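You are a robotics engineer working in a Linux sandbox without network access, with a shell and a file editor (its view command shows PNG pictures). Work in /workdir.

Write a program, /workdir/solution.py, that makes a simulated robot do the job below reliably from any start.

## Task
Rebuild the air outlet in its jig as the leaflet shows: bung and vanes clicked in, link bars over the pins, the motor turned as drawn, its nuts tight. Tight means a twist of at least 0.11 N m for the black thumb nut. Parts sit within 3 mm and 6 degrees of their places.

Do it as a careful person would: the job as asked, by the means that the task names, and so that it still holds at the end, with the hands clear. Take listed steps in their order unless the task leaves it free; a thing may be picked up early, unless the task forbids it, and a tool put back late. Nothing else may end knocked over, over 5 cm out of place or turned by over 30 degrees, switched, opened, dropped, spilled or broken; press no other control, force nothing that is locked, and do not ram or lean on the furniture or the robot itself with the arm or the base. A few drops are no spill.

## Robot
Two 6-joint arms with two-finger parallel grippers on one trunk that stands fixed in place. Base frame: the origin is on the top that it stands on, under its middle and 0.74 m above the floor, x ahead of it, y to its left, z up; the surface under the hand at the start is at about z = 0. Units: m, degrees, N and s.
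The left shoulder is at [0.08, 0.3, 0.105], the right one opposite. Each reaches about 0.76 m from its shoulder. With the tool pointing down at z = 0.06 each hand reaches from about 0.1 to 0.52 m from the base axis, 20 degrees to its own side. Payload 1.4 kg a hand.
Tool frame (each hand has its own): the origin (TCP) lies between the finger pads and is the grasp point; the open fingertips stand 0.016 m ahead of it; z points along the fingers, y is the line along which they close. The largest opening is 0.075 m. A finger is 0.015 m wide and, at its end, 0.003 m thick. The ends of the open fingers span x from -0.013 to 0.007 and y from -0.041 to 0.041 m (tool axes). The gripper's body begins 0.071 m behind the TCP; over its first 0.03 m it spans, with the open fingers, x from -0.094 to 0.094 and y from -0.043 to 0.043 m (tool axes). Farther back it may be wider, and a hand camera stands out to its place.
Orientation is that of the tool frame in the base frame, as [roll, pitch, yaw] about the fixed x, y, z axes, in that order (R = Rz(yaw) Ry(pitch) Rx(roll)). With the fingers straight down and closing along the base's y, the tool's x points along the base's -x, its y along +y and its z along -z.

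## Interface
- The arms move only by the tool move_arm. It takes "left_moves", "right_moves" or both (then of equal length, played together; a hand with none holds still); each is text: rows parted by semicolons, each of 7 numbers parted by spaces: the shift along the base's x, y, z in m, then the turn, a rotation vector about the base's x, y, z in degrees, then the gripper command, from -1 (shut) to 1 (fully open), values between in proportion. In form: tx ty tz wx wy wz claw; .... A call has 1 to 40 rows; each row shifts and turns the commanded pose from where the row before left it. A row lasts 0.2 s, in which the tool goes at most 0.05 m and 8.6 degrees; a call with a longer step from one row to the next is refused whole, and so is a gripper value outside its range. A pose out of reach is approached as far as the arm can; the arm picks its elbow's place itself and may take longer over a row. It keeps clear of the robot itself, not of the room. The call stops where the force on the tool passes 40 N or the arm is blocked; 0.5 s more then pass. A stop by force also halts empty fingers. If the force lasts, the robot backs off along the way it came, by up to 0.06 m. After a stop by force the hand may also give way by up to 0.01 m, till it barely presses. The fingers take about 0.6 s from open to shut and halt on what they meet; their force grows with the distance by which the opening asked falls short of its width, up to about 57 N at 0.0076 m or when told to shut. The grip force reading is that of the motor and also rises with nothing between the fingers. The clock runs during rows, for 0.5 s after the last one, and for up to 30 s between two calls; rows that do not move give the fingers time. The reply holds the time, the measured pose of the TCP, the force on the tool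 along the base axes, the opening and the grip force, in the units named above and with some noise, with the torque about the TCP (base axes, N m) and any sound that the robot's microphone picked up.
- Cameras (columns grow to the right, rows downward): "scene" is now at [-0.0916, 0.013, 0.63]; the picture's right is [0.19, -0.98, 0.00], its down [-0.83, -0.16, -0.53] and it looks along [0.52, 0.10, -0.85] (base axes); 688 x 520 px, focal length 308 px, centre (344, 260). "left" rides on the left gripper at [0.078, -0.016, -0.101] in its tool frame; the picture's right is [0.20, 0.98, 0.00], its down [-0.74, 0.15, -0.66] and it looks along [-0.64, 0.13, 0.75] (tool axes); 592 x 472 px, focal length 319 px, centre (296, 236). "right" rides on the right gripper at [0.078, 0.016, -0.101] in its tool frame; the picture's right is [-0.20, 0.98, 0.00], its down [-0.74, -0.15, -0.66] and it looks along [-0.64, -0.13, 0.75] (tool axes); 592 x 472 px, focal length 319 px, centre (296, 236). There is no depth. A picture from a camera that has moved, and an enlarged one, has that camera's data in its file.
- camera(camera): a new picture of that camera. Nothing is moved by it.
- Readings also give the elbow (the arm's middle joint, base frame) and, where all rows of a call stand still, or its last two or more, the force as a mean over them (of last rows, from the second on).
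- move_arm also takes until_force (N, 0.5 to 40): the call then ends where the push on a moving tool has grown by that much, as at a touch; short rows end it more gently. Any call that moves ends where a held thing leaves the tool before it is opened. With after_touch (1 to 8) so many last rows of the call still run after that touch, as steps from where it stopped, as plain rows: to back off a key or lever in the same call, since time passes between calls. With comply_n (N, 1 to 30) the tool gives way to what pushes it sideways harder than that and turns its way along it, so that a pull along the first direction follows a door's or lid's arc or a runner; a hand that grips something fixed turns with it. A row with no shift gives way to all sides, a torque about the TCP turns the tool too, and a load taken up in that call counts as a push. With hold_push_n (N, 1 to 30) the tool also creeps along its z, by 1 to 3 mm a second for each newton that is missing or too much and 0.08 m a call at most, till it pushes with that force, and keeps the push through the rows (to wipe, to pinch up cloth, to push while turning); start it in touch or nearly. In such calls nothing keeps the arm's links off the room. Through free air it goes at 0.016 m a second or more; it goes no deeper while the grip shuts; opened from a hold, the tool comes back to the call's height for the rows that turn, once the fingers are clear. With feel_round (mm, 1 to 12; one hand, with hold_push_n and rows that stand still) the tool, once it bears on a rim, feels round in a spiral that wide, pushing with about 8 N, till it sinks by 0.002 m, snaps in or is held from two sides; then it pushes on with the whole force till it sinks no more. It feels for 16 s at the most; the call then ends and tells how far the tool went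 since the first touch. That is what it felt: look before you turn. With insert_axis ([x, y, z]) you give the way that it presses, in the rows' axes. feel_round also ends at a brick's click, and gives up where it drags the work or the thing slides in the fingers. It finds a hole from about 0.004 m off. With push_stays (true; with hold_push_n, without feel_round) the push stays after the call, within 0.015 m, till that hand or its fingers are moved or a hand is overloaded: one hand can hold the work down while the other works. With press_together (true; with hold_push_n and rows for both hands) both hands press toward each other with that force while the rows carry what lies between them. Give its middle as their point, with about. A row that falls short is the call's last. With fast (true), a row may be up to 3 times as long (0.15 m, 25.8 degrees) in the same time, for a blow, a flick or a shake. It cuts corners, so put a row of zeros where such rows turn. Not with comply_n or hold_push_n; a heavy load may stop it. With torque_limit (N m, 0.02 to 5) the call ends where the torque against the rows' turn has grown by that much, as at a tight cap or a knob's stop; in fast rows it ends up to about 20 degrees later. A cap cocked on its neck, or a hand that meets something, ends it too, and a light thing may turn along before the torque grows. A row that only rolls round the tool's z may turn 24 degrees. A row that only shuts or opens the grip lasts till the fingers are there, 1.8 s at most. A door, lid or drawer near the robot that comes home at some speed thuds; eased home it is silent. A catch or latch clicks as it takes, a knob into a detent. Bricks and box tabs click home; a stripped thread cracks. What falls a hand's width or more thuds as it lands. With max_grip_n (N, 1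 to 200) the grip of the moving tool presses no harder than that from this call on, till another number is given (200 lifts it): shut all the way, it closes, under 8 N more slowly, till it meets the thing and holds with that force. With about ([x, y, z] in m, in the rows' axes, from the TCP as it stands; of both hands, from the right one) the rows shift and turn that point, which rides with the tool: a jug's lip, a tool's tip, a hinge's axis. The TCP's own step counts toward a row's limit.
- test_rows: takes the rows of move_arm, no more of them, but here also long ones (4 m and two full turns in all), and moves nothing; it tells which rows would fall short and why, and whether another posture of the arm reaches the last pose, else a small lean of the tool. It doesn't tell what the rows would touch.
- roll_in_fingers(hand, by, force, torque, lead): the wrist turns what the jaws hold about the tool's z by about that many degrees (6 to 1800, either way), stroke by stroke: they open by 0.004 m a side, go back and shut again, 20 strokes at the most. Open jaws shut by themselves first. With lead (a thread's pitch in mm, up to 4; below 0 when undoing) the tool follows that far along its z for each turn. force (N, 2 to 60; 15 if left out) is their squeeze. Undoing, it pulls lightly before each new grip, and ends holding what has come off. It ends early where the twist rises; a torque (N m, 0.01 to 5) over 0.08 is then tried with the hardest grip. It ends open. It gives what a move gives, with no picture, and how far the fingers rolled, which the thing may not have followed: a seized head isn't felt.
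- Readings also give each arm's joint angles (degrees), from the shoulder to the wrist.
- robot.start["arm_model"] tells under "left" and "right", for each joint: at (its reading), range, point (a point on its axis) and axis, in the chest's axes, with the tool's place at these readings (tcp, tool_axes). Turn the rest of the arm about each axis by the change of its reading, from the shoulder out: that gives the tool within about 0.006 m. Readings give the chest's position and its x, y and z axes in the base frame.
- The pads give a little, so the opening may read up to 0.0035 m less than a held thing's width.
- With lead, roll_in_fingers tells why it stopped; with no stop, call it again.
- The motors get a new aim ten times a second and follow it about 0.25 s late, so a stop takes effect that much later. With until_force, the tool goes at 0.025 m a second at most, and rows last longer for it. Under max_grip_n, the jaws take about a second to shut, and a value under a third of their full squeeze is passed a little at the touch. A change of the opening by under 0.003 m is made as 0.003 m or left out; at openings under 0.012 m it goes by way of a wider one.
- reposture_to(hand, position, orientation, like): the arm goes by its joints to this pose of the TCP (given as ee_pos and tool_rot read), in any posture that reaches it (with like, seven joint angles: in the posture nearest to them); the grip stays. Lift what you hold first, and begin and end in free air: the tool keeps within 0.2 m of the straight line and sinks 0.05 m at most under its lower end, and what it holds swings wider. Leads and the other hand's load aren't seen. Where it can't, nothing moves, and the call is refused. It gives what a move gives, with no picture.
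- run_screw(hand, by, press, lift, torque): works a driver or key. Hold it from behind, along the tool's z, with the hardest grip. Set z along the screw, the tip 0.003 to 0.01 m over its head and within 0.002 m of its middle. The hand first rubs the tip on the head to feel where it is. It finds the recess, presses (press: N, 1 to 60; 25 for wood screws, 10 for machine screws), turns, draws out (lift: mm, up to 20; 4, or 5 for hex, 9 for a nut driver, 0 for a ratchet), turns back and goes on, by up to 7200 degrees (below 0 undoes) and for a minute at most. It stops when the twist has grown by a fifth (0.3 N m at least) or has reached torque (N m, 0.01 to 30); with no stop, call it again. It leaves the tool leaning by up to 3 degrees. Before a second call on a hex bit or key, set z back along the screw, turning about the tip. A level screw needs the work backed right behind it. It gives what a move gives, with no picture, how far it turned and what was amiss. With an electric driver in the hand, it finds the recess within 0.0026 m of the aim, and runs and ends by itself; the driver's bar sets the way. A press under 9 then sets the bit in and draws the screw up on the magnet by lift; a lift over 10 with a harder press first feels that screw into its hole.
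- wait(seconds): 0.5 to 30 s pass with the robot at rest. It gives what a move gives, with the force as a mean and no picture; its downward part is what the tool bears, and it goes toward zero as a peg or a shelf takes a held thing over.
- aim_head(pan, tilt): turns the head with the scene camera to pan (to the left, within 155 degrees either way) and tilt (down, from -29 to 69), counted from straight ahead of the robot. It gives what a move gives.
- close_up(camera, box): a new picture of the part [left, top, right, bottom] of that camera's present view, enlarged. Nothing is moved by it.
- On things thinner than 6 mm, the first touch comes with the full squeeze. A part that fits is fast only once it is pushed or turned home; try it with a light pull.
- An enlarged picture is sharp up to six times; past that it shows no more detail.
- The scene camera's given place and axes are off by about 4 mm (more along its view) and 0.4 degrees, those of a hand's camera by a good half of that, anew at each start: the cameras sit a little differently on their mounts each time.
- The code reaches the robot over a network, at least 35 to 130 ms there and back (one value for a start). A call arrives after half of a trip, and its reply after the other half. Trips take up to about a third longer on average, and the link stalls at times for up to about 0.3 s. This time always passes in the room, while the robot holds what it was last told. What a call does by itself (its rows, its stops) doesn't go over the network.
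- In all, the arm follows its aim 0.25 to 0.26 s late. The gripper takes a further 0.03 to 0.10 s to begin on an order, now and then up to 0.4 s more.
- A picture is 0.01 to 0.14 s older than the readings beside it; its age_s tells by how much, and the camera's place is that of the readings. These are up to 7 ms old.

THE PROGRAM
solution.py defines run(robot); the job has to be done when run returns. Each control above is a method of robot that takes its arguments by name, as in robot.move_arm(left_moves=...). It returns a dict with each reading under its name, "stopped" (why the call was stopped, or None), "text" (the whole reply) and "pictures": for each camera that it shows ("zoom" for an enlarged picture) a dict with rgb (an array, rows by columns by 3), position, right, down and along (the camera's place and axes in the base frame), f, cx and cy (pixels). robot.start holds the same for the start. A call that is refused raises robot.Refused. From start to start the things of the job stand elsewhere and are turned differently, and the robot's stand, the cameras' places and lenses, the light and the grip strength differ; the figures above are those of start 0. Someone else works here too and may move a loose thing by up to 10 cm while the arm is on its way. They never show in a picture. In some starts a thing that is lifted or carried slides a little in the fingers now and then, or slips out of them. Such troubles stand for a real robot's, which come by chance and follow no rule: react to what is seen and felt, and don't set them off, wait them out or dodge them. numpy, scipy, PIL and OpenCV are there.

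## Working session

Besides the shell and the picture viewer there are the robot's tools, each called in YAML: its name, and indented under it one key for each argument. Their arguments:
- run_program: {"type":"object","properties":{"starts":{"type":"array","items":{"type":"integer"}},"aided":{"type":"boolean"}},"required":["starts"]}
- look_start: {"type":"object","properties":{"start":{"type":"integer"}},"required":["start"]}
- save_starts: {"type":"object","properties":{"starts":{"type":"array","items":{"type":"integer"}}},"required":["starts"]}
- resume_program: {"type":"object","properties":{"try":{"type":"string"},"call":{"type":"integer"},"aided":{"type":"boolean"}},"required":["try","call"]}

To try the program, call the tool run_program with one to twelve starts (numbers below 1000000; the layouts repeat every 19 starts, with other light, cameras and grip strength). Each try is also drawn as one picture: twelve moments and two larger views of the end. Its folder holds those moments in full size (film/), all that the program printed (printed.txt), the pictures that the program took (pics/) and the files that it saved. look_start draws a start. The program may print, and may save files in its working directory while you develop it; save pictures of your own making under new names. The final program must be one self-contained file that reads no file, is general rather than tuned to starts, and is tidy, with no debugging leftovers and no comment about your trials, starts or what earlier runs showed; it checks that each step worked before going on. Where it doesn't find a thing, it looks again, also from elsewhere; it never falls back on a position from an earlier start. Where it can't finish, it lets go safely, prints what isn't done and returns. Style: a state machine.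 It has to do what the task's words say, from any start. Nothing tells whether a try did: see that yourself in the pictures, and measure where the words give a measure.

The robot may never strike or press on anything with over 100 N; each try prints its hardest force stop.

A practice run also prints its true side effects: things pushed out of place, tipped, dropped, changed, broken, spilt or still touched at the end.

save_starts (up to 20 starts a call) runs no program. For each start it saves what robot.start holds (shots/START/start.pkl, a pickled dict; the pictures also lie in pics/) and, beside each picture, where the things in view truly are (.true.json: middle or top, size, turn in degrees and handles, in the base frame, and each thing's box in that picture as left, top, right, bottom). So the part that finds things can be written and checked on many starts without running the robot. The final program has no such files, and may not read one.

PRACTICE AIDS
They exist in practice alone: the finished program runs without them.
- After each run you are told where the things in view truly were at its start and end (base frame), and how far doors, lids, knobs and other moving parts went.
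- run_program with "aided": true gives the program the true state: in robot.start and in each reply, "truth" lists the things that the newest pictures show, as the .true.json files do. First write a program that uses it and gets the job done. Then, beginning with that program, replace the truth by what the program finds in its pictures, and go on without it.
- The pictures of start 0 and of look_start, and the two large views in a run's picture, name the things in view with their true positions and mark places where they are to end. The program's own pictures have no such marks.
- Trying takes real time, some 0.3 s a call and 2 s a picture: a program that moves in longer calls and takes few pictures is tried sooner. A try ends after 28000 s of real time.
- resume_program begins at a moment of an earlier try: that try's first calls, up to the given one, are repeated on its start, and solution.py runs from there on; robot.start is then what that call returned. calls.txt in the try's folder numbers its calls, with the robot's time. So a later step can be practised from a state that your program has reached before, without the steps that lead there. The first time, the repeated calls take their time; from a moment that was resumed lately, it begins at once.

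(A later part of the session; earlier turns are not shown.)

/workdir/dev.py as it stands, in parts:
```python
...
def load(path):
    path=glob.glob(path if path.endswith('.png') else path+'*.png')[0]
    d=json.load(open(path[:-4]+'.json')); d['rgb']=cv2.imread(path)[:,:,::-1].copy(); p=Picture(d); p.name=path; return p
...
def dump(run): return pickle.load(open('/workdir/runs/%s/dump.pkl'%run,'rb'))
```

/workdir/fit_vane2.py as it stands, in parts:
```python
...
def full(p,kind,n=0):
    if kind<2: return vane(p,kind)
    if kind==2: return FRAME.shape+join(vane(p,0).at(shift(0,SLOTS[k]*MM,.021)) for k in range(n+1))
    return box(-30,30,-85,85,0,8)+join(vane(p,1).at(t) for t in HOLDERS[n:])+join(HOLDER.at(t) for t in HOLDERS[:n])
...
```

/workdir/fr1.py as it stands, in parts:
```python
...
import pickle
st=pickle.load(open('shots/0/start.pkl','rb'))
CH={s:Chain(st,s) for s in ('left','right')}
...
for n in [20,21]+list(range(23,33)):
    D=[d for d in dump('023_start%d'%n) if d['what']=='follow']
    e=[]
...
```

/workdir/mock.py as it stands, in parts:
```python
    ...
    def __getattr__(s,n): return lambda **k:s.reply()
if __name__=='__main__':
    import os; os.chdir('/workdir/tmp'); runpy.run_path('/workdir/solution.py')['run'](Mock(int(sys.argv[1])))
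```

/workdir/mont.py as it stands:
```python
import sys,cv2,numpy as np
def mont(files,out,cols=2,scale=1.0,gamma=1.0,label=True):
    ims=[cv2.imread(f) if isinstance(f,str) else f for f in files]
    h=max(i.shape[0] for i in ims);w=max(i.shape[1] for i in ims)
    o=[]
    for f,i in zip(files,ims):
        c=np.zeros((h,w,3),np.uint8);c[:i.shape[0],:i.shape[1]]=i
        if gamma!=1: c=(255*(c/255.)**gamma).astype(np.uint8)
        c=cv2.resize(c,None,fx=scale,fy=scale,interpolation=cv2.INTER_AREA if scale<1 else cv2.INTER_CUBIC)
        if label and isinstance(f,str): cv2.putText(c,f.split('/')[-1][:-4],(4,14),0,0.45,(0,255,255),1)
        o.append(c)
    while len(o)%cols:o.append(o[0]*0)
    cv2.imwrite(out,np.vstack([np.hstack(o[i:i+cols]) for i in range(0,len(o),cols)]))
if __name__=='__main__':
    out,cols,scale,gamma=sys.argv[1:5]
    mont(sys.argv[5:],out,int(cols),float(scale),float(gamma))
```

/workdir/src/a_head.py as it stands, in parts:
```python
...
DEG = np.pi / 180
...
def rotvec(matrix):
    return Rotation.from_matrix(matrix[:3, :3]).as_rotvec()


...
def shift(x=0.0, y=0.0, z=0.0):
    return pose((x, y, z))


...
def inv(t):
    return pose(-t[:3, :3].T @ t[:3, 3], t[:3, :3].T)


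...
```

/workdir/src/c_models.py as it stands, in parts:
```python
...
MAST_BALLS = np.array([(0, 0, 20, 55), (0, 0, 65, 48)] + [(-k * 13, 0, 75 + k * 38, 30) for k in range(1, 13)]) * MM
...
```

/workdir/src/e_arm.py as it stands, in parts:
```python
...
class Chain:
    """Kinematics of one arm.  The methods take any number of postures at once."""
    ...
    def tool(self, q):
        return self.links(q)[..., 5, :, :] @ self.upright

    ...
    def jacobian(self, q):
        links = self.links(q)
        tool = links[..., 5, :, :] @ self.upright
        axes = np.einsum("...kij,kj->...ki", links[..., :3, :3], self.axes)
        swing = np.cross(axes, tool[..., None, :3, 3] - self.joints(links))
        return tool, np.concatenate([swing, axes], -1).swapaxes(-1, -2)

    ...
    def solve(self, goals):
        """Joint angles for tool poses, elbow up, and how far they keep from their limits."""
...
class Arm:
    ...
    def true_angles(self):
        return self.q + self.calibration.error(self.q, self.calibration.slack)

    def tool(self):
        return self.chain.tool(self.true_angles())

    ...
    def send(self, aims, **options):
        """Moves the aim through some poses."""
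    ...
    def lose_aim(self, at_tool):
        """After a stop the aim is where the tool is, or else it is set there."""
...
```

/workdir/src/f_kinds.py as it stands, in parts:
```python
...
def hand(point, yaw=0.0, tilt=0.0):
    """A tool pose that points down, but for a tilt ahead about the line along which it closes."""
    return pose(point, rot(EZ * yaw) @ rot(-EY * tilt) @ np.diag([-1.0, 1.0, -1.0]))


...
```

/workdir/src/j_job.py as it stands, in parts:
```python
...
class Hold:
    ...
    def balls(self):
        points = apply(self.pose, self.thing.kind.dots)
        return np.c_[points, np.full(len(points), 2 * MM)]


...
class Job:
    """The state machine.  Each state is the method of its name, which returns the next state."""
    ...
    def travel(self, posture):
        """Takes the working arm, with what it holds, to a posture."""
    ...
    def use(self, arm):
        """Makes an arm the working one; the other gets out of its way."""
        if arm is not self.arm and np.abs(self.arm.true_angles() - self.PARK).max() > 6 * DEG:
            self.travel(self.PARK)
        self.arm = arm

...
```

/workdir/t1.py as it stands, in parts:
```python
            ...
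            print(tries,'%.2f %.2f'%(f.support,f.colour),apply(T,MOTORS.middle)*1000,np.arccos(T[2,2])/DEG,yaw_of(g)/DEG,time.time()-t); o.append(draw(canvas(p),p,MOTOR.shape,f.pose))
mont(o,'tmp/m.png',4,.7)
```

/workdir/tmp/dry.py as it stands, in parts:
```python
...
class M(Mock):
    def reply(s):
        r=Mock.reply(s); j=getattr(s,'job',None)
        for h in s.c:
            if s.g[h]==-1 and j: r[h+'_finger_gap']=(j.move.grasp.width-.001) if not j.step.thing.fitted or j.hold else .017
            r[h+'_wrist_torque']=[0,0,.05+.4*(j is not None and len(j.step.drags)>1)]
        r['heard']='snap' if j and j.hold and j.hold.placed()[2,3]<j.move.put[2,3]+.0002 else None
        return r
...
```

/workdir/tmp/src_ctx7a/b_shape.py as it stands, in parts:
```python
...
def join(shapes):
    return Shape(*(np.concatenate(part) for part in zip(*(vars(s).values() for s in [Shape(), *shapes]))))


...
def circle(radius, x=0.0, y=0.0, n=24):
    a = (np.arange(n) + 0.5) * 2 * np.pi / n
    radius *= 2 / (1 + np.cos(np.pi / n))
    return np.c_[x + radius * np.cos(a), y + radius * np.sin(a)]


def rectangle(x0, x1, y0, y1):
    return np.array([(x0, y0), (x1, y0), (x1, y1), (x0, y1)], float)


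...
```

```bash
cd /workdir; cat > fr2.py <<'EOF'
from dev import *
import pickle,sys
import matplotlib; matplotlib.use('Agg')
EOF
python3 fr2.py 2>&1 | tail -1; cat > fr2.py <<'EOF'
from dev import *
import pickle,sys
st=pickle.load(open('shots/0/start.pkl','rb'))
CH={s:Chain(st,s) for s in ('left','right')}
def data(n,side):
    R=[]
    for d in dump('023_start%d'%n):
        if d['what']!='follow' or d['side']!=side or not d['free']: continue
        steps=np.diff(np.vstack([d['begin'],d['path']]),axis=0)
        ways=np.clip(steps*min(len(steps),4)/(0.12*DEG),-1,1)[-1]**3
        leg=np.abs(np.sum(steps*(np.cumprod((steps*steps[-1]>0)[::-1],0)[::-1]),0))
        R.append(dict(d,ways=ways,leg=leg,lead=d['aim']-d['q'],vend=steps[-1],n=len(steps)))
    return R
def scatter(x,y,col,w=380,h=250,t=''):
    im=np.full((h,w,3),255,np.uint8); x0,x1=x.min(),x.max()+1e-9; y1=3.2
    for v in (-2,-1,0,1,2): cv2.line(im,(0,int(h/2-v/y1*h/2)),(w,int(h/2-v/y1*h/2)),(220,220,220))
    for a,b,c in zip(x,y,col): cv2.circle(im,(int(8+(a-x0)/(x1-x0)*(w-16)),int(h/2-b/y1*h/2)),2,c,-1)
    cv2.putText(im,'%s %.0f..%.0f'%(t,x0,x1),(4,12),0,.45,(0,0,0),1); cv2.rectangle(im,(0,0),(w-1,h-1),(0,0,0)); return im
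if __name__=='__main__':
  rows=[]
  for n,side in ((24,'right'),(26,'right')):
    R=data(n,side); q=np.array([r['q'] for r in R]); lead=np.array([r['lead'] for r in R])/DEG; ways=np.array([r['ways'] for r in R]); leg=np.array([r['leg'] for r in R])/DEG
    J=CH[side].jacobian(q)[1][:,2]
    ims=[]
    for j,x,t in ((0,q[:,0]/DEG,'j1 q'),(1,J[:,1]*1000,'j2 lever'),(2,J[:,2]*1000,'j3 lever'),(3,J[:,3]*1000,'j4 lever'),(4,q[:,4]/DEG,'j5 q'),(5,q[:,5]/DEG,'j6 q'),(2,q[:,2]/DEG,'j3 q'),(3,q[:,3]/DEG,'j4 q')):
        k=(abs(ways[:,j])==1)&(leg[:,j]>.4)
        ims.append(scatter(x[k],lead[k,j],[((0,0,255) if l>4 else (0,160,255)) if w>0 else ((255,0,0) if l>4 else (255,200,0)) for w,l in zip(ways[k,j],leg[k,j])],t=t))
    rows+=[np.hstack(ims[:4]),np.hstack(ims[4:])]
  cv2.imwrite('tmp/m.png',np.vstack(rows))
EOF
python3 fr2.py
```

```text
ModuleNotFoundError: No module named 'matplotlib'
```

View /workdir/tmp/m.png

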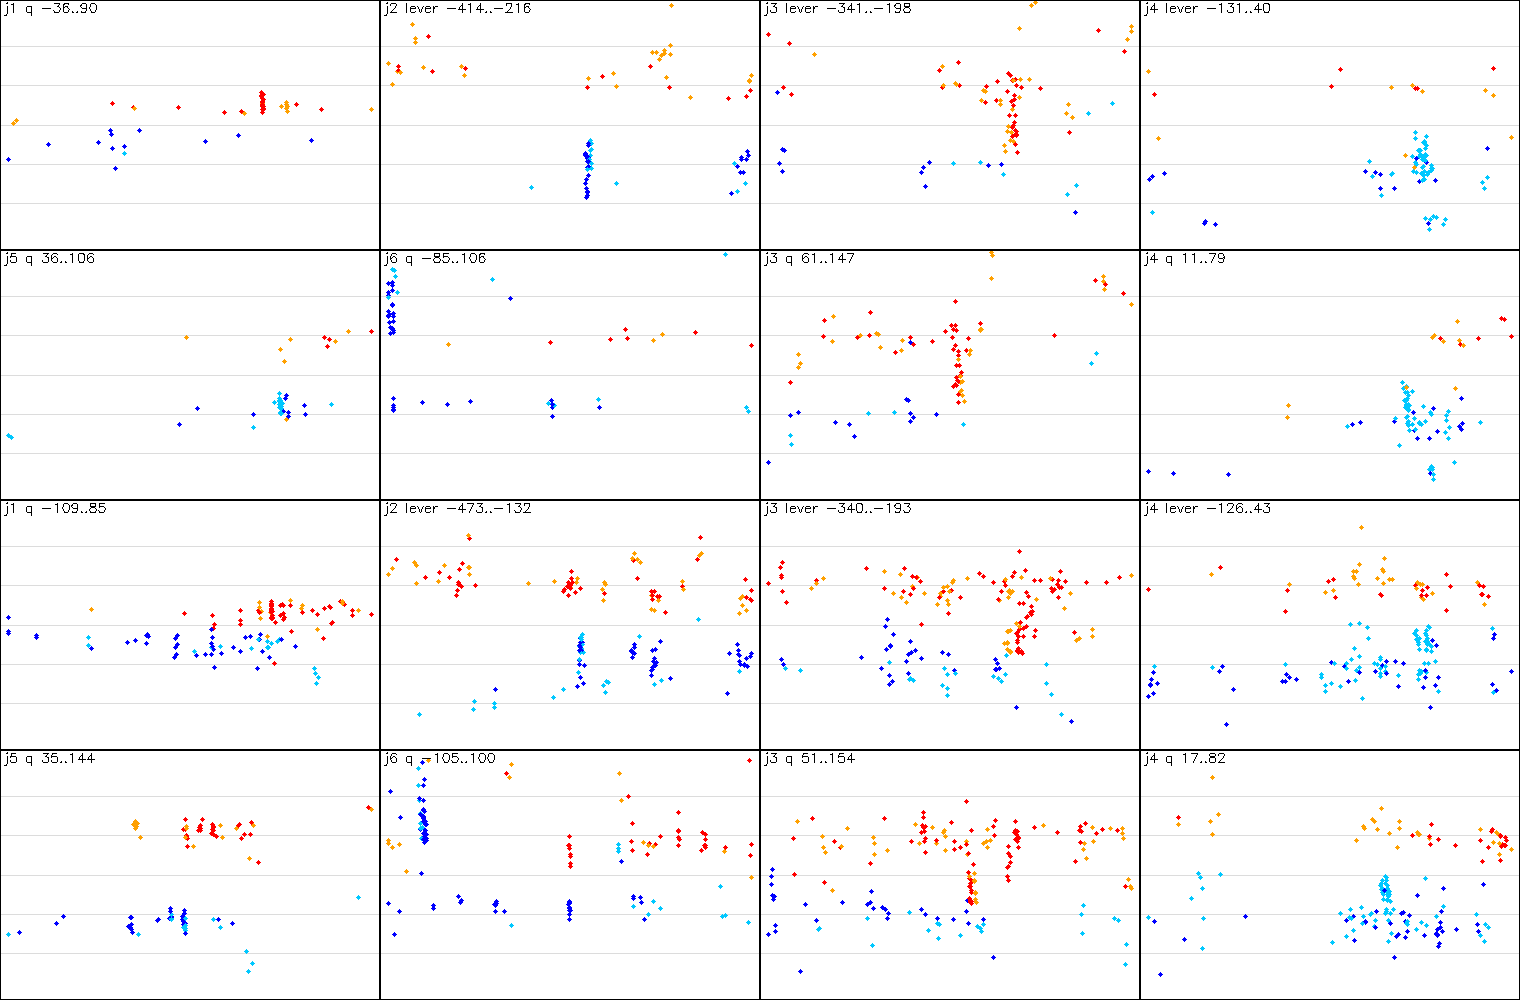

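```bash
cd /workdir; for n in 28 29 30 32; do echo "== $n"; k=$(grep -n "get round" runs/023_start$n/log.txt | tail -3 | head -1 | cut -d: -f1); sed -n "$((k-14)),$((k+2))p" runs/023_start$n/log.txt | cut -c1-170; done
```

```text
== 28
 639       press 3 off [-7.4  1.6 -1.6] [1.2 2.  0.2] F[ 0.  -0.5  5.8] gap 16.6
 639 nut 2 release t1266 real1349 right off [-7.4  1.6 -1.6] [1.2 2.  0.2] F[ 0.  -0.5  5.8] gap 16.6
 641       steer [1.6 6.6 9.9] F[-0.8  0.3 -1.8] gap 35.6
 641 nut 2 plan t1269 real1350 right F[-0.8  0.3 -1.8] gap 35.6
 641   move right final cost 1.5 to [ 294.1 -174.2   25.9] lean 36>54
 641 nut 2 pick t1269 real1350 right F[-0.8  0.3 -1.8] gap 35.6
 644    fit nut OK sup 0.91 n116 col 0.52 sh 1.00 at [153.  -37.8   6. ] yaw -93 up -0.05 moved [-2.5  7.1  1.6 -0.1 -2.7 -1.4] n196
 645       steer [-8.5  1.7 27.7] F[0.3 0.4 1.9] gap 35.6
 646    fit nut OK sup 0.82 n126 col 0.54 sh 1.00 at [153.  -37.5   6.8] yaw -123 up -0.04 moved [ 1.3  0.2 -0.3  0.3 -2.4  0.1] n197
 647       steer [-11.3   0.3  23.2] F[-1.7 -0.1  1.7] gap 35.6
 648       steer [-1.6 -2.5 26.1] F[-1.9  0.1  1.5] gap 35.6
 649       steer [-9.7 -3.8 21.1] F[-0.8  0.   1.6] gap 35.6
 650       steer [-9.9 -4.2 11. ] F[-0.3  1.8  1.4] gap 35.6
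 651       steer [-10.   -6.8  11.9] F[-1.3 -0.4  2. ] gap 35.6
 651   SETBACK Setback('the hand does not get round it')
 651 nut 2 recover t1289 real1361 right F[-1.3 -0.4  2. ] gap 35.6
 652       steer [-4.4  7.4 35.3] F[ 1.6  0.  -2.2] gap 35.6
== 29
 438       press 3 off [ 5.  -0.2 -0.1] [ 1.1 -0.5 -0.7] F[ 6.7  4.2 15.2] gap 16.6
 438 nut 1 release t805 real889 right off [ 5.  -0.2 -0.1] [ 1.1 -0.5 -0.7] F[ 6.7  4.2 15.2] gap 16.6
 440       steer [ 6.6  5.7 -3.2] F[-0.2  0.1 -1.1] gap 35.6
 440 nut 1 plan t809 real891 right F[-0.2  0.1 -1.1] gap 35.6
 440   move right final cost 1.5 to [352.1 -76.7  25.9] lean 36>54
 440 nut 1 pick t809 real891 right F[-0.2  0.1 -1.1] gap 35.6
 443    fit nut OK sup 0.86 n99 col 0.43 sh 1.00 at [  87.5 -136.1    9.3] yaw -159 up -0.04 moved [ 0.8 -0.5 -8.4 -0.4 -2.1  0.3] n098
 444       steer [ -6.7 -15.   13.7] F[-2.5  2.1  2. ] gap 35.6
 445    fit nut OK sup 0.79 n115 col 0.43 sh 1.00 at [  88.3 -136.4    9.3] yaw -147 up -0.03 moved [ 0.4 -0.6 -0.6 -0.  -1.8 -0.1] n099
 446       steer [-15.7 -19.1  26.9] F[-1.   1.5  1.5] gap 35.6
 447       steer [ -9.4 -16.   29.4] F[-0.5  0.8  2.1] gap 35.6
 448       steer [-13.5 -18.7  33.3] F[-2.1 -0.5  1.8] gap 35.6
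 449       steer [-13.5 -17.5  31.2] F[-1.6 -1.1  0.9] gap 35.6
 450       steer [-30.3 -34.   56. ] F[-1.3 -0.6  0.8] gap 35.6
 450   SETBACK Setback('the hand does not get round it')
 450 nut 1 recover t826 real904 right F[-1.3 -0.6  0.8] gap 35.6
 450   SETBACK Setback('the right arm does not reach there')
== 30
 773   SETBACK Setback('the hand does not get round it')
 773 nut 1 recover t1636 real1517 right F[-0.8  0.9 -2.3] gap 36.3
 773 nut 1 choose t1636 real1517 right F[-0.8  0.9 -2.3] gap 36.3
 773 nut 1 plan t1636 real1517 right F[-0.8  0.9 -2.3] gap 36.3
 773   move right relay cost 4.7 to [ 171.5 -560.     9. ] lean 0>0
 773 nut 1 pick t1636 real1520 right F[-0.8  0.9 -2.3] gap 36.3
 776    fit nut OK sup 0.82 n88 col 0.82 sh 1.00 at [  91.5 -426.5   10.8] yaw 175 up -0.02 moved [ 0.4 -0.1  0.1 -0.  -1.3  0. ] n308
 777       steer [  6.5 -14.7 106.4] F[-1.5  2.  -1.2] gap 36.3
 778    fit nut OK sup 0.81 n93 col 0.82 sh 1.00 at [  91.5 -426.5   10.8] yaw 176 up -0.02 moved [ 0.2  0.1 -0.   0.1 -1.2  0. ] n309
 779       steer [  7.  -15.6 123.1] F[-1.8  1.5 -3. ] gap 36.3
 780       steer [  7.5 -16.5 111.6] F[-1.3  1.5 -2. ] gap 36.3
 781       steer [  7.6 -16.6 123.6] F[-1.5  1.  -2.1] gap 36.3
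 782       steer [  8.2 -17.2 112.5] F[-2.5  0.5 -2.3] gap 36.3
 783       steer [  8.2 -17.2 124.5] F[-2.   1.1 -2.4] gap 36.3
 783   SETBACK Setback('the hand does not get round it')
 783 nut 1 recover t1646 real1529 right F[-2.   1.1 -2.4] gap 36.3
 783 nut 1 choose t1646 real1529 right F[-2.   1.1 -2.4] gap 36.3
== 32
 341   move right final cost 2.2 to [ 312.9 -275.    10. ] lean 16>16
 341 motor pick t586 real674 right F[ 0.2  0.9 -2.2] gap 33.8
 344    fit motor OK sup 0.70 n262 col 0.98 sh 1.00 at [ 571.5 -494.    24. ] yaw -131 up 1.00 moved [-7.1 24.5 13.1  1.6  0.7  0.3] n088
 344 motor plan t596 real681 right F[-5.9  2.8 -1.9] gap 52.8
 344   move right final cost 3.2 to [ 312.9 -275.    10. ] lean 24>24
 344 motor pick t596 real681 right F[-5.9  2.8 -1.9] gap 52.8
 347    fit motor OK sup 0.75 n283 col 0.94 sh 1.00 at [ 577.  -493.8   26.1] yaw -130 up 1.00 moved [-3.9  4.2  2.2  1.1  0.4  0.3] n089
 348       steer [ -3.4   0.5 -12.6] F[ 4.  -0.5  0.1] gap 52.8
 349    fit motor OK sup 0.65 n313 col 0.94 sh 1.00 at [ 571.9 -494.5   24.1] yaw -131 up 1.00 moved [ 3.7 -3.2 -2.   1.3  0.6 -0.3] n090
 350       steer [-1.8  0.7 -4.2] F[ 7.3 -2.3  0.7] gap 52.8
 351       steer [-3.3  1.1 -0.8] F[ 0.4 -0.8 -1.7] gap 52.8
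 352       steer [ -4.1   0.  -10. ] F[ 2.6 -0.2  0.1] gap 52.8
 353       steer [ 3.8 -1.3 11.4] F[ 6.7 -2.3  1.5] gap 52.8
 354       steer [ -2.8   2.3 -12.1] F[ 4.2 -1.4  1.2] gap 52.8
 354   SETBACK Setback('the hand does not get round it')
 354 motor recover t613 real695 right F[ 4.2 -1.4  1.2] gap 52.8
 355       steer [-0.1  0.1 -0.4] F[ 0.9 -0.7 -2.1] gap 52.8
```

```bash
cd /workdir; for n in 20 21 23 24 25 26 27 28 29 30 31 32; do echo "== $n: $(grep -h '!!' runs/023_start$n/log.txt | grep -v snap | cut -c10-110 | sed 's/row [0-9]*/row/' | sort | uniq -c | sort -rn | head -4 | tr '\n' '|')"; done; cat tmp/mast.py
```

```text
== 20:      11 ! None stopped in row (right hand): the torque grew by the amount asked; the commanded pose is now |      1 ! None stopped in row (right hand): the torque grew by the amount asked; the commanded pose is now|      1 ! None stopped in row (right hand): the held thing left the tool; the commanded pose is now the mea|      1 ! None stopped in row (right hand): the force on the tool changed by as much as was asked; the comm|
== 21:       3 ! None stopped in row (right hand): the torque grew by the amount asked; the commanded pose is now |      2 ! None stopped in row (right hand): the force on the tool changed by as much as was asked; the comm|      1 ! None stopped in row (left hand): it sank and bears again, or is held from two sides; the commande|
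== 23:       2 ! None stopped in row (right hand): the torque grew by the amount asked; the commanded pose is now |      2 ! None stopped in row (right hand): the torque grew by the amount asked; the commanded pose is now|      1 ! None stopped in row (right hand): it sank and bears again, or is held from two sides; the command|
== 24:       9 ! None stopped in row (right hand): the torque grew by the amount asked; the commanded pose is now |      3 ! None stopped in row (right hand): the torque grew by the amount asked; the commanded pose is now|
== 25:       4 ! None stopped in row (right hand): the torque grew by the amount asked; the commanded pose is now |
== 26:      11 ! None stopped in row (right hand): the torque grew by the amount asked; the commanded pose is now |      1 ! None stopped in row (right hand): the held thing left the tool; the commanded pose is now the mea|
== 27:       9 ! None stopped in row (right hand): the torque grew by the amount asked; the commanded pose is now |      1 ! None stopped in row (right hand): the torque grew by the amount asked; the commanded pose is now|
== 28:       1 ! None stopped in row (right hand): the torque grew by the amount asked; the commanded pose is now |      1 ! None stopped in row (right hand): the force on the tool passed its limit at 40 N (the readings ar|      1 ! None stopped in row (right hand): it sank and bears again, or is held from two sides; the command|
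== 29:       1 ! None stopped in row (left hand): it sank and bears again, or is held from two sides; the commande|
== 30:       3 ! None stopped in row (right hand): it sank and bears again, or is held from two sides; the command|
== 31:       2 ! None stopped in row (right hand): the torque grew by the amount asked; the commanded pose is now |      1 ! None stopped in row (right hand): the torque grew by the amount asked; the commanded pose is now|      1 ! None stopped in row (right hand): it sank and bears again, or is held from two sides; the command|
== 32:       6 ! None stopped in row (right hand): the arm was blocked; the commanded pose is now the measured one|      1 ! None stopped in row (right hand): the torque grew by the amount asked; the commanded pose is now|
from dev import *
import sys
for run in sys.argv[1:]:
    n=int(run.split('start')[1])%19
    start=pickle.load(open('shots/%d/start.pkl'%n,'rb'))
    C={s:Chain(start,s) for s in('left','right')}; last={s:Job.PARK for s in C}
    rows=[]
    for d in dump(run):
        if d['what']!='follow': continue
        c=C[d['side']]; last[d['side']]=d['q']; o='left' if d['side']=='right' else 'right'
        m,r=c.balls(d['q'],.034); m,r=m[3:],r[3:]
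        dm=np.linalg.norm(m[:,None]-MAST_BALLS[:,:3],axis=2)-r[:,None]-MAST_BALLS[:,3]
        m2,r2=C[o].balls(last[o],.05); do=np.linalg.norm(m[:,None]-m2,axis=2)-r[:,None]-r2
        miss=(c.tool(d['true'])-c.tool(d['path'][-1]))[:3,3]*1000
        if d['state'] in('pick','set_down','release','survey','find') and (dm.min()<.07 or do.min()<.07):
            i=np.unravel_index(dm.argmin(),dm.shape)
            rows.append((d['call'],d['side'],d['state'],'mast %.0f'%(dm.min()*1000),(m[i[0]]*1000).round(),i[1],'other %.0f'%(do.min()*1000),miss.round(1)))
        if d['state']=='insert' and do.min()<.12: rows.append((d['call'],d['side'],d['state'],'other %.0f'%(do.min()*1000),miss.round(1)))
    print(run)
    for r in rows[:60:1]: print(*r)
```

```bash
cd /workdir; cat > fr3.py <<'EOF'
from dev import *
import sys
st=pickle.load(open('shots/0/start.pkl','rb'))
C={s:Chain(st,s) for s in('left','right')}
print(np.degrees(C['right'].range).T)
for n,a,b in ((28,643,648),(29,442,447),(30,775,779),(32,343,354),(32,395,440)):
    print('==',n)
    k=0
    for d in dump('023_start%d'%n):
        if d['what']!='follow' or not a<=d['call']<=b: continue
        c=C[d['side']]; want=d['path'][-1]-(d['true']-d['q'])
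        out=[]
        for q in (d['aim'],d['q']):
            m,r=c.balls(q,.034)
            dm=np.linalg.norm(m[3:,None]-MAST_BALLS[:,:3],axis=2)-r[3:,None]-MAST_BALLS[:,3]
            own=np.linalg.norm(m[15:,None]-m[:7],axis=2)-r[15:,None]-r[:7]
            out.append('mast %.0f%s own %.0f%s'%(dm.min()*1000,tuple(map(int,np.unravel_index(dm.argmin(),dm.shape))),own.min()*1000,tuple(map(int,np.unravel_index(own.argmin(),own.shape)))))
        print(d['call'],d['state'],'aim',(d['aim']/DEG).round(0),'q-aim',((d['q']-d['aim'])/DEG).round(1),*out,'calib',((d['true']-d['q'])/DEG).round(0)); k+=1
        if k>6: break
EOF
python3 fr3.py
```

```text
[[-148.  -88.    2.  -88.    2. -118.]
 [ 173.  118.  175.   88.  178.  118.]]
== 28
645 pick aim [ 72. -12. 148.   9.  99.  14.] q-aim [  4.9 -12.4  -4.3  17.9   0.6  -1.4] mast 58(18, 1) own 72(12, 1) mast 61(77, 1) own 31(12, 1) calib [-1. -0. -0. -1. -1.  0.]
647 pick aim [ 71.  -7. 148.   4.  98.  12.] q-aim [  4.7 -13.2  -3.2  17.7   0.2  -0.2] mast 61(18, 1) own 81(12, 1) mast 56(18, 1) own 39(12, 1) calib [-1. -0. -0. -1. -1.  0.]
648 pick aim [ 71. -11. 148.   8. 103.  11.] q-aim [  5.1 -12.9  -4.   18.1  -1.6   0. ] mast 69(18, 1) own 72(12, 1) mast 66(18, 1) own 31(12, 1) calib [-1. -0. -0. -1. -2.  0.]
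== 29
444 pick aim [114. -28. 152.  53. 124.  82.] q-aim [ 4.9 -3.9 -5.4 10.6 -0.9  7.1] mast 59(9, 4) own 14(8, 1) mast 72(9, 4) own 9(8, 1) calib [ 1.  0. -0.  2.  2.  2.]
446 pick aim [110. -28. 155.  47. 121.  77.] q-aim [ 9.2 -4.7 -9.  16.9  1.9 12.2] mast 57(9, 3) own 18(8, 1) mast 72(9, 4) own 9(8, 1) calib [ 1.  0. -0.  2.  2.  2.]
447 pick aim [112. -28. 153.  51. 124.  80.] q-aim [ 9.4 -4.3 -9.4 17.1  1.4 13.7] mast 59(9, 3) own 14(8, 1) mast 76(9, 5) own 10(8, 1) calib [ 0. -0. -0.  2.  2.  2.]
== 30
777 pick aim [-60. -26. 152.  47.  89. -57.] q-aim [  0.4   3.3 -34.2  39.8   0.9  -1.8] mast 145(3, 7) own 17(6, 1) mast 159(3, 7) own 48(13, 1) calib [ 1.  1.  1. -3.  1.  3.]
779 pick aim [-60. -25. 156.  42.  90. -58.] q-aim [  0.4   2.4 -37.8  44.8   0.5  -0.6] mast 149(3, 7) own 21(6, 1) mast 160(3, 7) own 49(13, 1) calib [ 1.  1.  1. -3.  1.  3.]
== 32
345 pick aim [-17.  53.  39.  67. 113.  51.] q-aim [-0.7 -1.1 -1.1 -3.6 -1.4  0.6] mast 301(0, 1) own 195(12, 6) mast 302(0, 1) own 205(12, 6) calib [-1. -1.  1. 10. -4. -2.]
348 pick aim [-18.  53.  45.  60. 110.  51.] q-aim [ 0.5  0.6 -1.   0.7  1.2  0.7] mast 303(0, 1) own 213(9, 6) mast 303(0, 1) own 211(9, 6) calib [-0. -1.  1. 10. -3. -2.]
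350 pick aim [-19.  49.  50.  55. 110.  51.] q-aim [ 0.4  2.5 -1.7  1.5  0.9  0.7] mast 303(0, 1) own 222(9, 6) mast 304(0, 1) own 219(9, 6) calib [-0. -1.  1. 10. -3. -2.]
351 pick aim [-17.  48.  47.  60. 113.  53.] q-aim [-0.6  2.5  1.1 -1.4 -1.2 -1. ] mast 300(0, 1) own 212(9, 6) mast 302(0, 1) own 215(9, 6) calib [-1. -1.  1.  9. -4. -2.]
352 pick aim [-19.  52.  51.  54. 110.  50.] q-aim [ 0.2 -0.5 -0.7  1.3  0.8  0.5] mast 304(0, 1) own 223(9, 6) mast 304(0, 1) own 220(9, 6) calib [-0. -1.  1. 10. -3. -2.]
353 pick aim [-17.  48.  47.  59. 113.  53.] q-aim [-0.7  2.2 -0.6 -0.7 -1.2 -1. ] mast 300(0, 1) own 214(9, 6) mast 302(0, 1) own 215(9, 6) calib [-1. -1.  1.  9. -4. -2.]
354 pick aim [-19.  52.  51.  54. 110.  51.] q-aim [ 0.5 -0.2  0.5  0.5  1.2  1. ] mast 304(0, 1) own 223(9, 6) mast 303(0, 1) own 222(9, 6) calib [-0. -1.  1. 10. -3. -2.]
== 32
395 pick aim [100. -26. 140.  37. 131.  64.] q-aim [-1.3  0.4 -1.3  1.1 -1.6 -1.8] mast 33(24, 1) own 103(8, 1) mast 35(24, 1) own 105(8, 1) calib [-1. -1.  1.  9. -4. -2.]
398 pick aim [ 94. -22. 147.  26. 127.  58.] q-aim [ 0.  -1.4 -1.   1.5  0.9  0. ] mast 24(18, 1) own 97(8, 1) mast 26(24, 1) own 98(8, 1) calib [-0. -1.  1.  9. -3. -2.]
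400 pick aim [ 92. -19. 149.  21. 126.  56.] q-aim [-0.1 -1.5 -1.4  2.5  0.6 -0.2] mast 18(24, 0) own 105(8, 1) mast 20(24, 1) own 104(8, 1) calib [-0. -1.  1.  9. -3. -2.]
407 pick aim [-48.   2. 115.  53.  92.   5.] q-aim [ 0.6 -0.9  0.5  0.5  1.3  0.7] mast 270(3, 7) own 81(12, 1) mast 266(3, 7) own 79(12, 1) calib [-0. -1.  1. 10. -3. -2.]
410 pick aim [-49.  -0. 120.  54.  92.   4.] q-aim [ 0.2 -0.8 -1.2  1.4  0.8  0.6] mast 260(3, 7) own 57(12, 1) mast 256(3, 7) own 60(12, 1) calib [-0. -1.  1. 10. -3. -2.]
413 pick aim [-49.   2. 124.  46.  91.   3.] q-aim [ 0.5 -0.6 -1.3  1.3  1.6  1. ] mast 269(3, 7) own 53(12, 1) mast 266(3, 7) own 56(12, 1) calib [-0. -1.  1. 10. -3. -2.]
415 pick aim [-50.   3. 127.  42.  91.   3.] q-aim [ 0.7 -0.7 -1.   1.2  1.5  0.9] mast 273(0, 4) own 50(12, 1) mast 271(3, 7) own 52(12, 1) calib [-0. -1.  1. 10. -3. -2.]
```

```bash
cd /workdir; cat build.py; cat > exp/tr.py <<'EOF'
import time
def rows_to(arm,poses):
    cur=arm.aim; rows=[]
    for a in poses:
        rows.append(' '.join('%.5f'%v for v in np.r_[a[:3,3]-cur[:3,3],rotvec(a@inv(cur))/DEG,0])); cur=a
    return ';'.join(rows)
def run(robot):
    j=Job(robot)
    for arm in j.arms: arm.travel([arm.true_angles(),j.PARK])
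    arm=j.arms[1]
    for q in ([72,-12,148,9,99,14],[110,-28,155,47,121,77],[-60,-26,152,47,89,-57],[92,-19,149,21,126,56],[0,10,100,60,90,0]):
        q=np.radians(q); t=time.time()
        mid=np.r_[q[0],j.PARK[1:4],q[4:]]
        r=robot.test_rows(right_moves=rows_to(arm,arm.motors.tool(np.r_[np.linspace(j.PARK,mid,4)[1:],np.linspace(mid,q,5)[1:]])))
        print(time.time()-t,{k:v for k,v in r.items() if k not in robot.start or k=='text'})
EOF
python3 build.py exp/tr.py
```

```text
"""python3 build.py [exp.py] : src/* (+ experiment) -> solution.py"""
import glob,sys
s=''.join(open(f).read() for f in sorted(glob.glob('/workdir/src/*.py')))
for f in sys.argv[1:]: s+='\n\n'+open(f).read()
open('/workdir/solution.py','w').write(s); compile(s,'solution.py','exec'); print(len(s.splitlines()),'lines')
2199 lines
```

run_program:
  starts: [0]

```text
start 0: the program ran to its end; ended at 8 s after 7 calls; force stops 0; side effects: none; picture: runs/024_start0/film.png
truly, at the start (base frame, m): link bar middle [0.384, 0.477, 0.021], turned -112.0 degrees; link bar middle [0.43, 0.459, 0.021], turned -112.0 degrees; swing motor middle [0.371, -0.34, 0.019], turned -14.0 degrees; air vane middle [0.475, 0.282, 0.042], turned -95.0 degrees; air vane middle [0.471, 0.242, 0.042], turned -95.0 degrees; air vane middle [0.467, 0.202, 0.042], turned -95.0 degrees; air vane middle [0.464, 0.162, 0.042], turned -95.0 degrees; air vane middle [0.434, -0.113, 0.042], turned -96.0 degrees; air vane middle [0.43, -0.153, 0.042], turned -96.0 degrees; air vane middle [0.426, -0.193, 0.042], turned -96.0 degrees; air vane middle [0.422, -0.233, 0.042], turned -96.0 degrees; black thumb nut middle [0.236, -0.189, 0.009], turned -10.0 degrees; black thumb nut middle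 [0.506, -0.105, 0.009], turned 124.0 degrees; drain bung middle [0.521, -0.312, 0.013], turned 178.0 degrees; motor board middle [0.402, -0.36, 0.01], turned -90.0 degrees; vane board middle [0.473, 0.222, 0.01], turned -95.0 degrees
truly, at the end (base frame, m): link bar middle [0.384, 0.477, 0.021], turned -112.0 degrees; link bar middle [0.43, 0.459, 0.021], turned -112.0 degrees; swing motor middle [0.371, -0.34, 0.019], turned -14.0 degrees; air vane middle [0.475, 0.282, 0.042], turned -95.0 degrees; air vane middle [0.471, 0.242, 0.042], turned -95.0 degrees; air vane middle [0.467, 0.202, 0.042], turned -95.0 degrees; air vane middle [0.464, 0.162, 0.042], turned -95.0 degrees; air vane middle [0.434, -0.113, 0.042], turned -96.0 degrees; air vane middle [0.43, -0.153, 0.042], turned -96.0 degrees; air vane middle [0.426, -0.193, 0.042], turned -96.0 degrees; air vane middle [0.422, -0.233, 0.042], turned -96.0 degrees; black thumb nut middle [0.236, -0.189, 0.009], turned -10.0 degrees; black thumb nut middle [0.506, -0.105, 0.009], turned 124.0 degrees; drain bung middle [0.521, -0.312, 0.013], turned 178.0 degrees; motor board middle [0.402, -0.36, 0.01], turned -90.0 degrees; vane board middle [0.432, -0.173, 0.01], turned -96.0 degrees
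0.7503960132598877 {'text': 'every row is in reach', 'every row is in reach': ''}
0.26049208641052246 {'text': "right hand would fall short: row 7 (row 7: the arm would meet the robot's body; short by 0.039 m and 4.0 degrees; no clear posture reaches the last pose from here)", 'right hand would fall short': "row 7 (row 7: the arm would meet the robot's body; short by 0.039 m and 4.0 degrees; no clear posture reaches the last pose from here)"}
0.26912713050842285 {'text': "right hand would fall short: row 7 (row 7: the arm would meet the robot's body; short by 0.015 m and 2.0 degrees; no clear posture reaches the last pose from here; it does with the tool turned by [-10.0, 11.0, -2.0] degrees about the base axes)", 'right hand would fall short': "row 7 (row 7: the arm would meet the robot's body; short by 0.015 m and 2.0 degrees; no clear posture reaches the last pose from here; it does with the tool turned by [-10.0, 11.0, -2.0] degrees about the base axes)"}
0.18413686752319336 {'text': 'every row is in reach', 'every row is in reach': ''}
0.17590785026550293 {'text': 'every row is in reach', 'every row is in reach': ''}
```

```bash
cd /workdir; k=$(grep -n "passed its limit" runs/023_start28/log.txt | head -1 | cut -d: -f1); sed -n "$((k-8)),$((k+12))p" runs/023_start28/log.txt | cut -c1-330; k=$(grep -n "blocked" runs/023_start32/log.txt | head -1 | cut -d: -f1); sed -n "$((k-12)),$((k+12))p" runs/023_start32/log.txt | cut -c1-200; grep " frame " runs/023_start32/log.txt | head -24 | cut -c1-120
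```

```text
 674 nut 2 plan t1334 real1390 right F[ 1.9 -0.6 -2. ] gap 35.6
 674   move right relay cost 4.6 to [165.8 -30.    9. ] lean 0>0
 674 nut 2 pick t1334 real1393 right F[ 1.9 -0.6 -2. ] gap 35.6
 677    fit nut OK sup 0.85 n116 col 0.67 sh 1.00 at [149.6 -40.6   8.4] yaw -130 up -0.03 moved [ 2.1  2.   4.   1.1 -1.5  0.3] n202
 678       steer [-0.1  2.6 -9.1] F[1.7 2.4 0.4] gap 35.6
 679    fit nut OK sup 0.84 n147 col 0.65 sh 1.00 at [151.8 -38.6   7.8] yaw -118 up -0.04 moved [-0.2 -1.2 -2.8 -1.4 -2.5 -0.1] n203
 680       steer [ 5.3 -7.  -3.2] F[-0.7 -1.   1. ] gap 35.6
 681       steer [ 0.4 -1.  -1.2] F[ 0.5  0.3 -2.9] gap 35.6
 682    !! None stopped in row 3 (right hand): the force on the tool passed its limit at 40 N (the readings are from after the stop); the commanded pose is now the measured one
 682   SETBACK Stopped('stopped in row 3 (right hand): the force on the tool passed its limit at 40 N (the readings are from after the stop); the commanded pose is now the measured one')
 682 nut 2 finish t1350 real1401 right F[0.5 0.4 2.7] gap 35.6
 682 SKIPPED nut 2
 682 nut 2 recover t1350 real1401 right F[0.5 0.4 2.7] gap 35.6
 683       steer [-1.3 -2.4  6.5] F[ 0.7 -0.8 -2.1] gap 35.6
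 683 nut 2 choose t1352 real1402 right F[ 0.7 -0.8 -2.1] gap 35.6
 683 nut 2 finish t1352 real1402 right F[ 0.7 -0.8 -2.1] gap 35.6
 683 nut 2 recover t1352 real1402 right F[ 0.7 -0.8 -2.1] gap 35.6
 684       steer [-1.4 -2.6  6.2] F[-1.5  0.1 -2. ] gap 35.6
 390    held 1.00/0.57 1.00/0.57 0.98/0.57 shift [1.8 0.5 0.6] [-0.4 -1.6  0. ] n102
 391       steer [ 2.6 -1.6  0.8] off [ 2.6 -1.6  0.7] [0.1 0.3 0.2] F[ 0.1 -0.5  1.5] gap 16.8
 392       press 3 off [ 2.8 -1.1 -2.5] [0.2 0.3 0.2] F[0.4 0.9 3.5] gap 16.8
 392 nut 1 release t693 real767 right off [ 2.8 -1.1 -2.5] [0.2 0.3 0.2] F[0.4 0.9 3.5] gap 16.8
 394       steer [4.7 1.3 3.9] F[-0.6 -0.3 -1.7] gap 36.0
 394 nut 1 plan t696 real768 right F[-0.6 -0.3 -1.7] gap 36.0
 394   move right final cost 1.7 to [ 339.9 -275.3   25.9] lean 39>51
 394 nut 1 pick t696 real769 right F[-0.6 -0.3 -1.7] gap 36.0
 397    fit nut OK sup 0.88 n101 col 0.45 sh 1.00 at [167.7 -83.4   5.1] yaw -159 up -0.02 moved [-3.6 -6.9 -5.  -0.3 -1.3  0.2] n103
 398       steer [ 3.1 -4.  -0.7] F[-2.  -0.7  1.5] gap 36.0
 399    fit nut OK sup 0.67 n108 col 0.46 sh 1.00 at [165.5 -83.8   6.9] yaw 19 up 0.02 moved [ 1.5  0.7  2.1 -0.2  1.  -0.2] n104
 400       steer [ 1.7 -3.6  0.5] F[-3.3 -2.8  7.2] gap 35.8
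 401    !! None stopped in row 6 (right hand): the arm was blocked; the commanded pose is now the measured one
 401   SETBACK Stopped('stopped in row 6 (right hand): the arm was blocked; the commanded pose is now the measured one')
 401 nut 1 recover t709 real778 right F[ 0.2 -0.7 -1.1] gap 36.0
 402    !! None stopped in row 7 (right hand): the arm was blocked; the commanded pose is now the measured one
 402   SETBACK Stopped('stopped in row 7 (right hand): the arm was blocked; the commanded pose is now the measured one')
 402 nut 1 recover t711 real779 right F[0.  0.6 0.7] gap 36.0
 403    !! None stopped in row 7 (right hand): the arm was blocked; the commanded pose is now the measured one
 403   SETBACK Stopped('stopped in row 7 (right hand): the arm was blocked; the commanded pose is now the measured one')
 403 nut 1 recover t714 real780 right F[ 0.8 -0.2  0.5] gap 36.0
 404    !! None stopped in row 7 (right hand): the arm was blocked; the commanded pose is now the measured one
 404   SETBACK Stopped('stopped in row 7 (right hand): the arm was blocked; the commanded pose is now the measured one')
 404 nut 1 recover t716 real782 right F[ 0.6  0.1 -0.6] gap 36.0
 405    !! None stopped in row 7 (right hand): the arm was blocked; the commanded pose is now the measured one
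   1    fit frame OK sup 0.99 n79 col 0.75 sh 1.00 at [314.  -96.9  20.3] yaw -1 up 1.00 moved [ 3.5 -1.6  0.8  0.2 -0.1
  17    frame True 0.94 n187 tcp moved [ 1.2  5.9 -3.5] [ 3.5  0.1 -3. ] 
  21    frame True 0.99 n162 tcp moved [ 1.5 -2.2  0.5] [-0.2 -0.5  0.1] 
  23    frame True 0.99 n174 tcp moved [ 0.4 -0.3  0.3] [-0.1  0.   0.1] 
  29    frame True 0.96 n167 tcp moved [-0.4  0.4 -0.5] [-0.1 -0.1  0. ] 
  35    frame True 0.97 n204 tcp moved [ -3.5 -23.6  -3.8] [-2.8  9.4  1.1] 
  39    frame True 0.93 n153 tcp moved [ 1.5 -7.4 -0.1] [-1.1  0.6  0.2] 
  44    frame True 0.89 n124 tcp moved [-1.   1.3 -1.2] [-0.1 -0.   0.1] 
  46    frame True 1.00 n136 tcp moved [-2.8 -4.6 -2.6] [0.  1.2 0.3] 
  48    frame False 0.00 n0 tcp moved [0. 0. 0.] [0. 0. 0.] n026
  49 WORLD frame (array([314.5, -97. ,  19.5]), -1)
  64    frame True 0.99 n159 tcp moved [11.3 -1.5  0. ] [-0.4 -0.6 -0.1] 
  66    frame True 0.98 n156 tcp moved [ 0.  -0.3 -0.1] [-0.2 -0.2 -0.1] 
  79    frame True 0.99 n225 tcp moved [ 0.8 -0.3 -2.4] [-0.1 -0.  -0.1] 
  90    frame True 0.92 n322 tcp moved [-1.4  0.4  0.8] [-0.  -0.9  0. ] 
  92    frame True 0.93 n300 tcp moved [-0.  -0.  -0.3] [-0.  -0.  -0.1] 
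 105    frame True 0.89 n283 tcp moved [-0.7 -0.5 -0.6] [-0.   0.1  0.1] 
 115    frame True 0.87 n358 tcp moved [ 0.7 -0.  -0.7] [0.2 0.6 0. ] 
 117    frame True 0.90 n342 tcp moved [ 0.5  0.  -0.3] [0.  0.1 0. ] 
 127    frame True 0.90 n337 tcp moved [ 0.   0.  -0.4] [0.  0.1 0. ] 
 137    frame True 0.93 n426 tcp moved [-0.8 -0.5 -1. ] [ 0.1  0.2 -0.3] 
 139    frame True 0.92 n400 tcp moved [1.2 0.7 0.1] [-0.  -0.   0.1] 
 157    frame True 0.93 n364 tcp moved [-0.   0.1 -0.6] [ 0.   0.1 -0. ] 
 167    frame True 0.93 n404 tcp moved [0.3 0.2 1.4] [-0.2 -0.  -0.1] 
```

```bash
cd /workdir; cat > exp/tr.py <<'EOF'
import time
def rows_to(arm,poses,cur=None):
    cur=arm.aim if cur is None else cur; rows=[]
    for a in poses:
        rows.append(' '.join('%.5f'%v for v in np.r_[a[:3,3]-cur[:3,3],rotvec(a@inv(cur))/DEG,0])); cur=a
    return ';'.join(rows)
def run(robot):
    np.set_printoptions(precision=1,suppress=True,linewidth=200)
    j=Job(robot)
    for arm in j.arms: arm.travel([arm.true_angles(),j.PARK])
    arm=j.arms[1]
    def show(): print('q-aim',(arm.q-arm.motors.solve(arm.aim)[0])/DEG,(arm.motors.tool(arm.q)-arm.aim)[:3,3]*1000,arm.reply['stopped'],'|',arm.reply['text'].split('time_s')[0][:400],[k for k in arm.reply if k not in robot.start])
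    q=np.radians([-60,-26,152,47,89,-57]); mid=np.r_[q[0],j.PARK[1:4],q[4:]]
    arm.travel([arm.true_angles(),mid]); show()
    arm.travel([mid,q]); show()
    arm.send([arm.aim]*2); show()
    arm.send([shift(z=.03)@arm.aim]*3); show()
    arm.send([shift(z=.03)@arm.aim]*3); show()
    arm.lose_aim(False); show()
    arm.travel([arm.true_angles(),mid]); show()
    arm.travel([mid,j.PARK]); show()
    # out of reach
    arm.send([shift(x=.04*k)@arm.aim for k in range(1,14)]); show()
    arm.send([shift(x=-.04*k)@arm.aim for k in range(1,14)]+[shift(x=-.52)@arm.aim]*2); show()
EOF
python3 build.py exp/tr.py
```

```text
2208 lines
```

run_program:
  starts: [0]

```text
start 0: the program crashed; ended at 14 s after 4 calls; force stops 1, the hardest at 40 N; side effects: none; picture: runs/025_start0/film.png
truly, at the start (base frame, m): link bar middle [0.384, 0.477, 0.021], turned -112.0 degrees; link bar middle [0.43, 0.459, 0.021], turned -112.0 degrees; swing motor middle [0.371, -0.34, 0.019], turned -14.0 degrees; air vane middle [0.475, 0.282, 0.042], turned -95.0 degrees; air vane middle [0.471, 0.242, 0.042], turned -95.0 degrees; air vane middle [0.467, 0.202, 0.042], turned -95.0 degrees; air vane middle [0.464, 0.162, 0.042], turned -95.0 degrees; air vane middle [0.434, -0.113, 0.042], turned -96.0 degrees; air vane middle [0.43, -0.153, 0.042], turned -96.0 degrees; air vane middle [0.426, -0.193, 0.042], turned -96.0 degrees; air vane middle [0.422, -0.233, 0.042], turned -96.0 degrees; black thumb nut middle [0.236, -0.189, 0.009], turned -10.0 degrees; black thumb nut middle [0.506, -0.105, 0.009], turned 124.0 degrees; drain bung middle [0.521, -0.312, 0.013], turned 178.0 degrees; motor board middle [0.402, -0.36, 0.01], turned -90.0 degrees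; vane board middle [0.473, 0.222, 0.01], turned -95.0 degrees
truly, at the end (base frame, m): link bar middle [0.384, 0.477, 0.021], turned -112.0 degrees; link bar middle [0.43, 0.459, 0.021], turned -112.0 degrees; swing motor middle [0.371, -0.34, 0.019], turned -14.0 degrees; air vane middle [0.475, 0.282, 0.042], turned -95.0 degrees; air vane middle [0.471, 0.242, 0.042], turned -95.0 degrees; air vane middle [0.467, 0.202, 0.042], turned -95.0 degrees; air vane middle [0.464, 0.162, 0.042], turned -95.0 degrees; air vane middle [0.434, -0.113, 0.042], turned -96.0 degrees; air vane middle [0.43, -0.153, 0.042], turned -96.0 degrees; air vane middle [0.426, -0.193, 0.042], turned -96.0 degrees; air vane middle [0.422, -0.233, 0.042], turned -96.0 degrees; black thumb nut middle [0.236, -0.189, 0.009], turned -10.0 degrees; black thumb nut middle [0.506, -0.105, 0.009], turned 124.0 degrees; drain bung middle [0.521, -0.312, 0.013], turned 178.0 degrees; vane board middle [0.473, 0.222, 0.01], turned -95.0 degrees; link board middle [0.407, 0.468, 0.009], turned -112.0 degrees
q-aim [ 1.  -0.6  0.6  0.8 -0.2  1.7] [ 2.   7.5 -3.3] None |  ['left_mean force', 'right_mean force', "right joints allow a turn about the tool's z of"]
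Traceback (most recent call last):
  File "solution.py", line 2199, in run
    arm.travel([mid,q]); show()
    ~~~~~~~~~~^^^^^^^^^
  File "solution.py", line 1004, in travel
    self.follow(np.array(path), rest=3)
    ~~~~~~~~~~~^^^^^^^^^^^^^^^^^^^^^^^^
  File "solution.py", line 1048, in follow
    self.send(self.motors.tool(aims), **options)
    ~~~~~~~~~^^^^^^^^^^^^^^^^^^^^^^^^^^^^^^^^^^^
  File "solution.py", line 1020, in send
    raise Stopped(stopped)
<run_path>.Stopped: stopped in row 8 (right hand): the force on the tool passed its limit at 40 N (the readings are from after the stop); the commanded pose is now the measured one
```

```bash
cd /workdir; cat > exp/tr.py <<'EOF'
import time,pickle,re
def rows_to(arm,poses,cur=None):
    cur=arm.aim if cur is None else cur; rows=[]
    for a in poses:
        rows.append(' '.join('%.5f'%v for v in np.r_[a[:3,3]-cur[:3,3],rotvec(a@inv(cur))/DEG,0])); cur=a
    return ';'.join(rows)
def clear(c,q):
    m,r=c.balls(q,.0375)
    dm=np.linalg.norm(m[...,3:,None,:]-MAST_BALLS[:,:3],axis=-1)-r[3:,None]-MAST_BALLS[:,3]
    own=np.linalg.norm(m[...,11:,None,:]-m[...,None,:6,:],axis=-1)-r[11:,None]-r[:6]
    return np.minimum(dm.min((-1,-2)),own.min((-1,-2)))
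def run(robot):
    np.set_printoptions(precision=1,suppress=True,linewidth=200)
    j=Job(robot)
    for arm in j.arms: arm.travel([arm.true_angles(),j.PARK])
    arm=j.arms[1]; c=arm.motors; R=np.random.default_rng(int(robot.start['right_ee_pos'][0]*1e4)); out=[]; t0=time.time(); demo=None
    while time.time()-t0<330:
        p=c.points[0]*(R.random()<.5); a=R.uniform(-2.2,2.2); d=R.uniform(.08,.3)
        g=hand((p[0]+d*np.cos(a),p[1]+d*np.sin(a),R.uniform(.02,.2)),R.uniform(-3.2,3.2),R.uniform(-55,55)*DEG)
        q,room=c.solve(g)
        if room<2*DEG or not -.05<clear(c,q)<.01: continue
        for k in range(20):
            s=q+R.normal(0,(20,15,20,20,15,25))*DEG
            if clear(c,s)>.06 and (s>c.range[:,0]+.05).all() and (s<c.range[:,1]-.05).all() and s[2]>.6 and c.tool(s)[2,3]>.02 and clear(c,np.linspace(j.PARK,s,12)).min()>.05: break
        else: continue
        path=np.r_[np.linspace(j.PARK,s,9)[1:],np.linspace(s,q,33)[1:]]
        try: t=robot.test_rows(right_moves=rows_to(arm,c.tool(path)))['text']
        except robot.Refused as e: t='REFUSED '+str(e)
        out.append((path,t))
        if 'short: row 2' in t and 'body' in t and c.tool(path)[:,2,3].min()>.12: demo=path
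    pickle.dump(out,open('tr.pkl','wb')); print(len(out),demo is not None)
    def show(): print('q-aim',(arm.q-arm.motors.solve(arm.aim)[0])/DEG,(arm.motors.tool(arm.q)-arm.aim)[:3,3]*1000,arm.reply['stopped'],'|',[l for l in arm.reply['text'].split('\n') if not l.startswith(('left','right_','chest','head','time'))])
    def go(aims):
        try: arm.send(aims)
        except Stopped: pass
        show()
    arm.send(c.tool(np.linspace(j.PARK,demo[7],20))); show()
    go(c.tool(demo[8:34]))
    go([arm.aim]*2)
    go(c.tool(demo[33:6:-1]))
    arm.lose_aim(False); show()
EOF
python3 build.py exp/tr.py
```

```text
2225 lines
```

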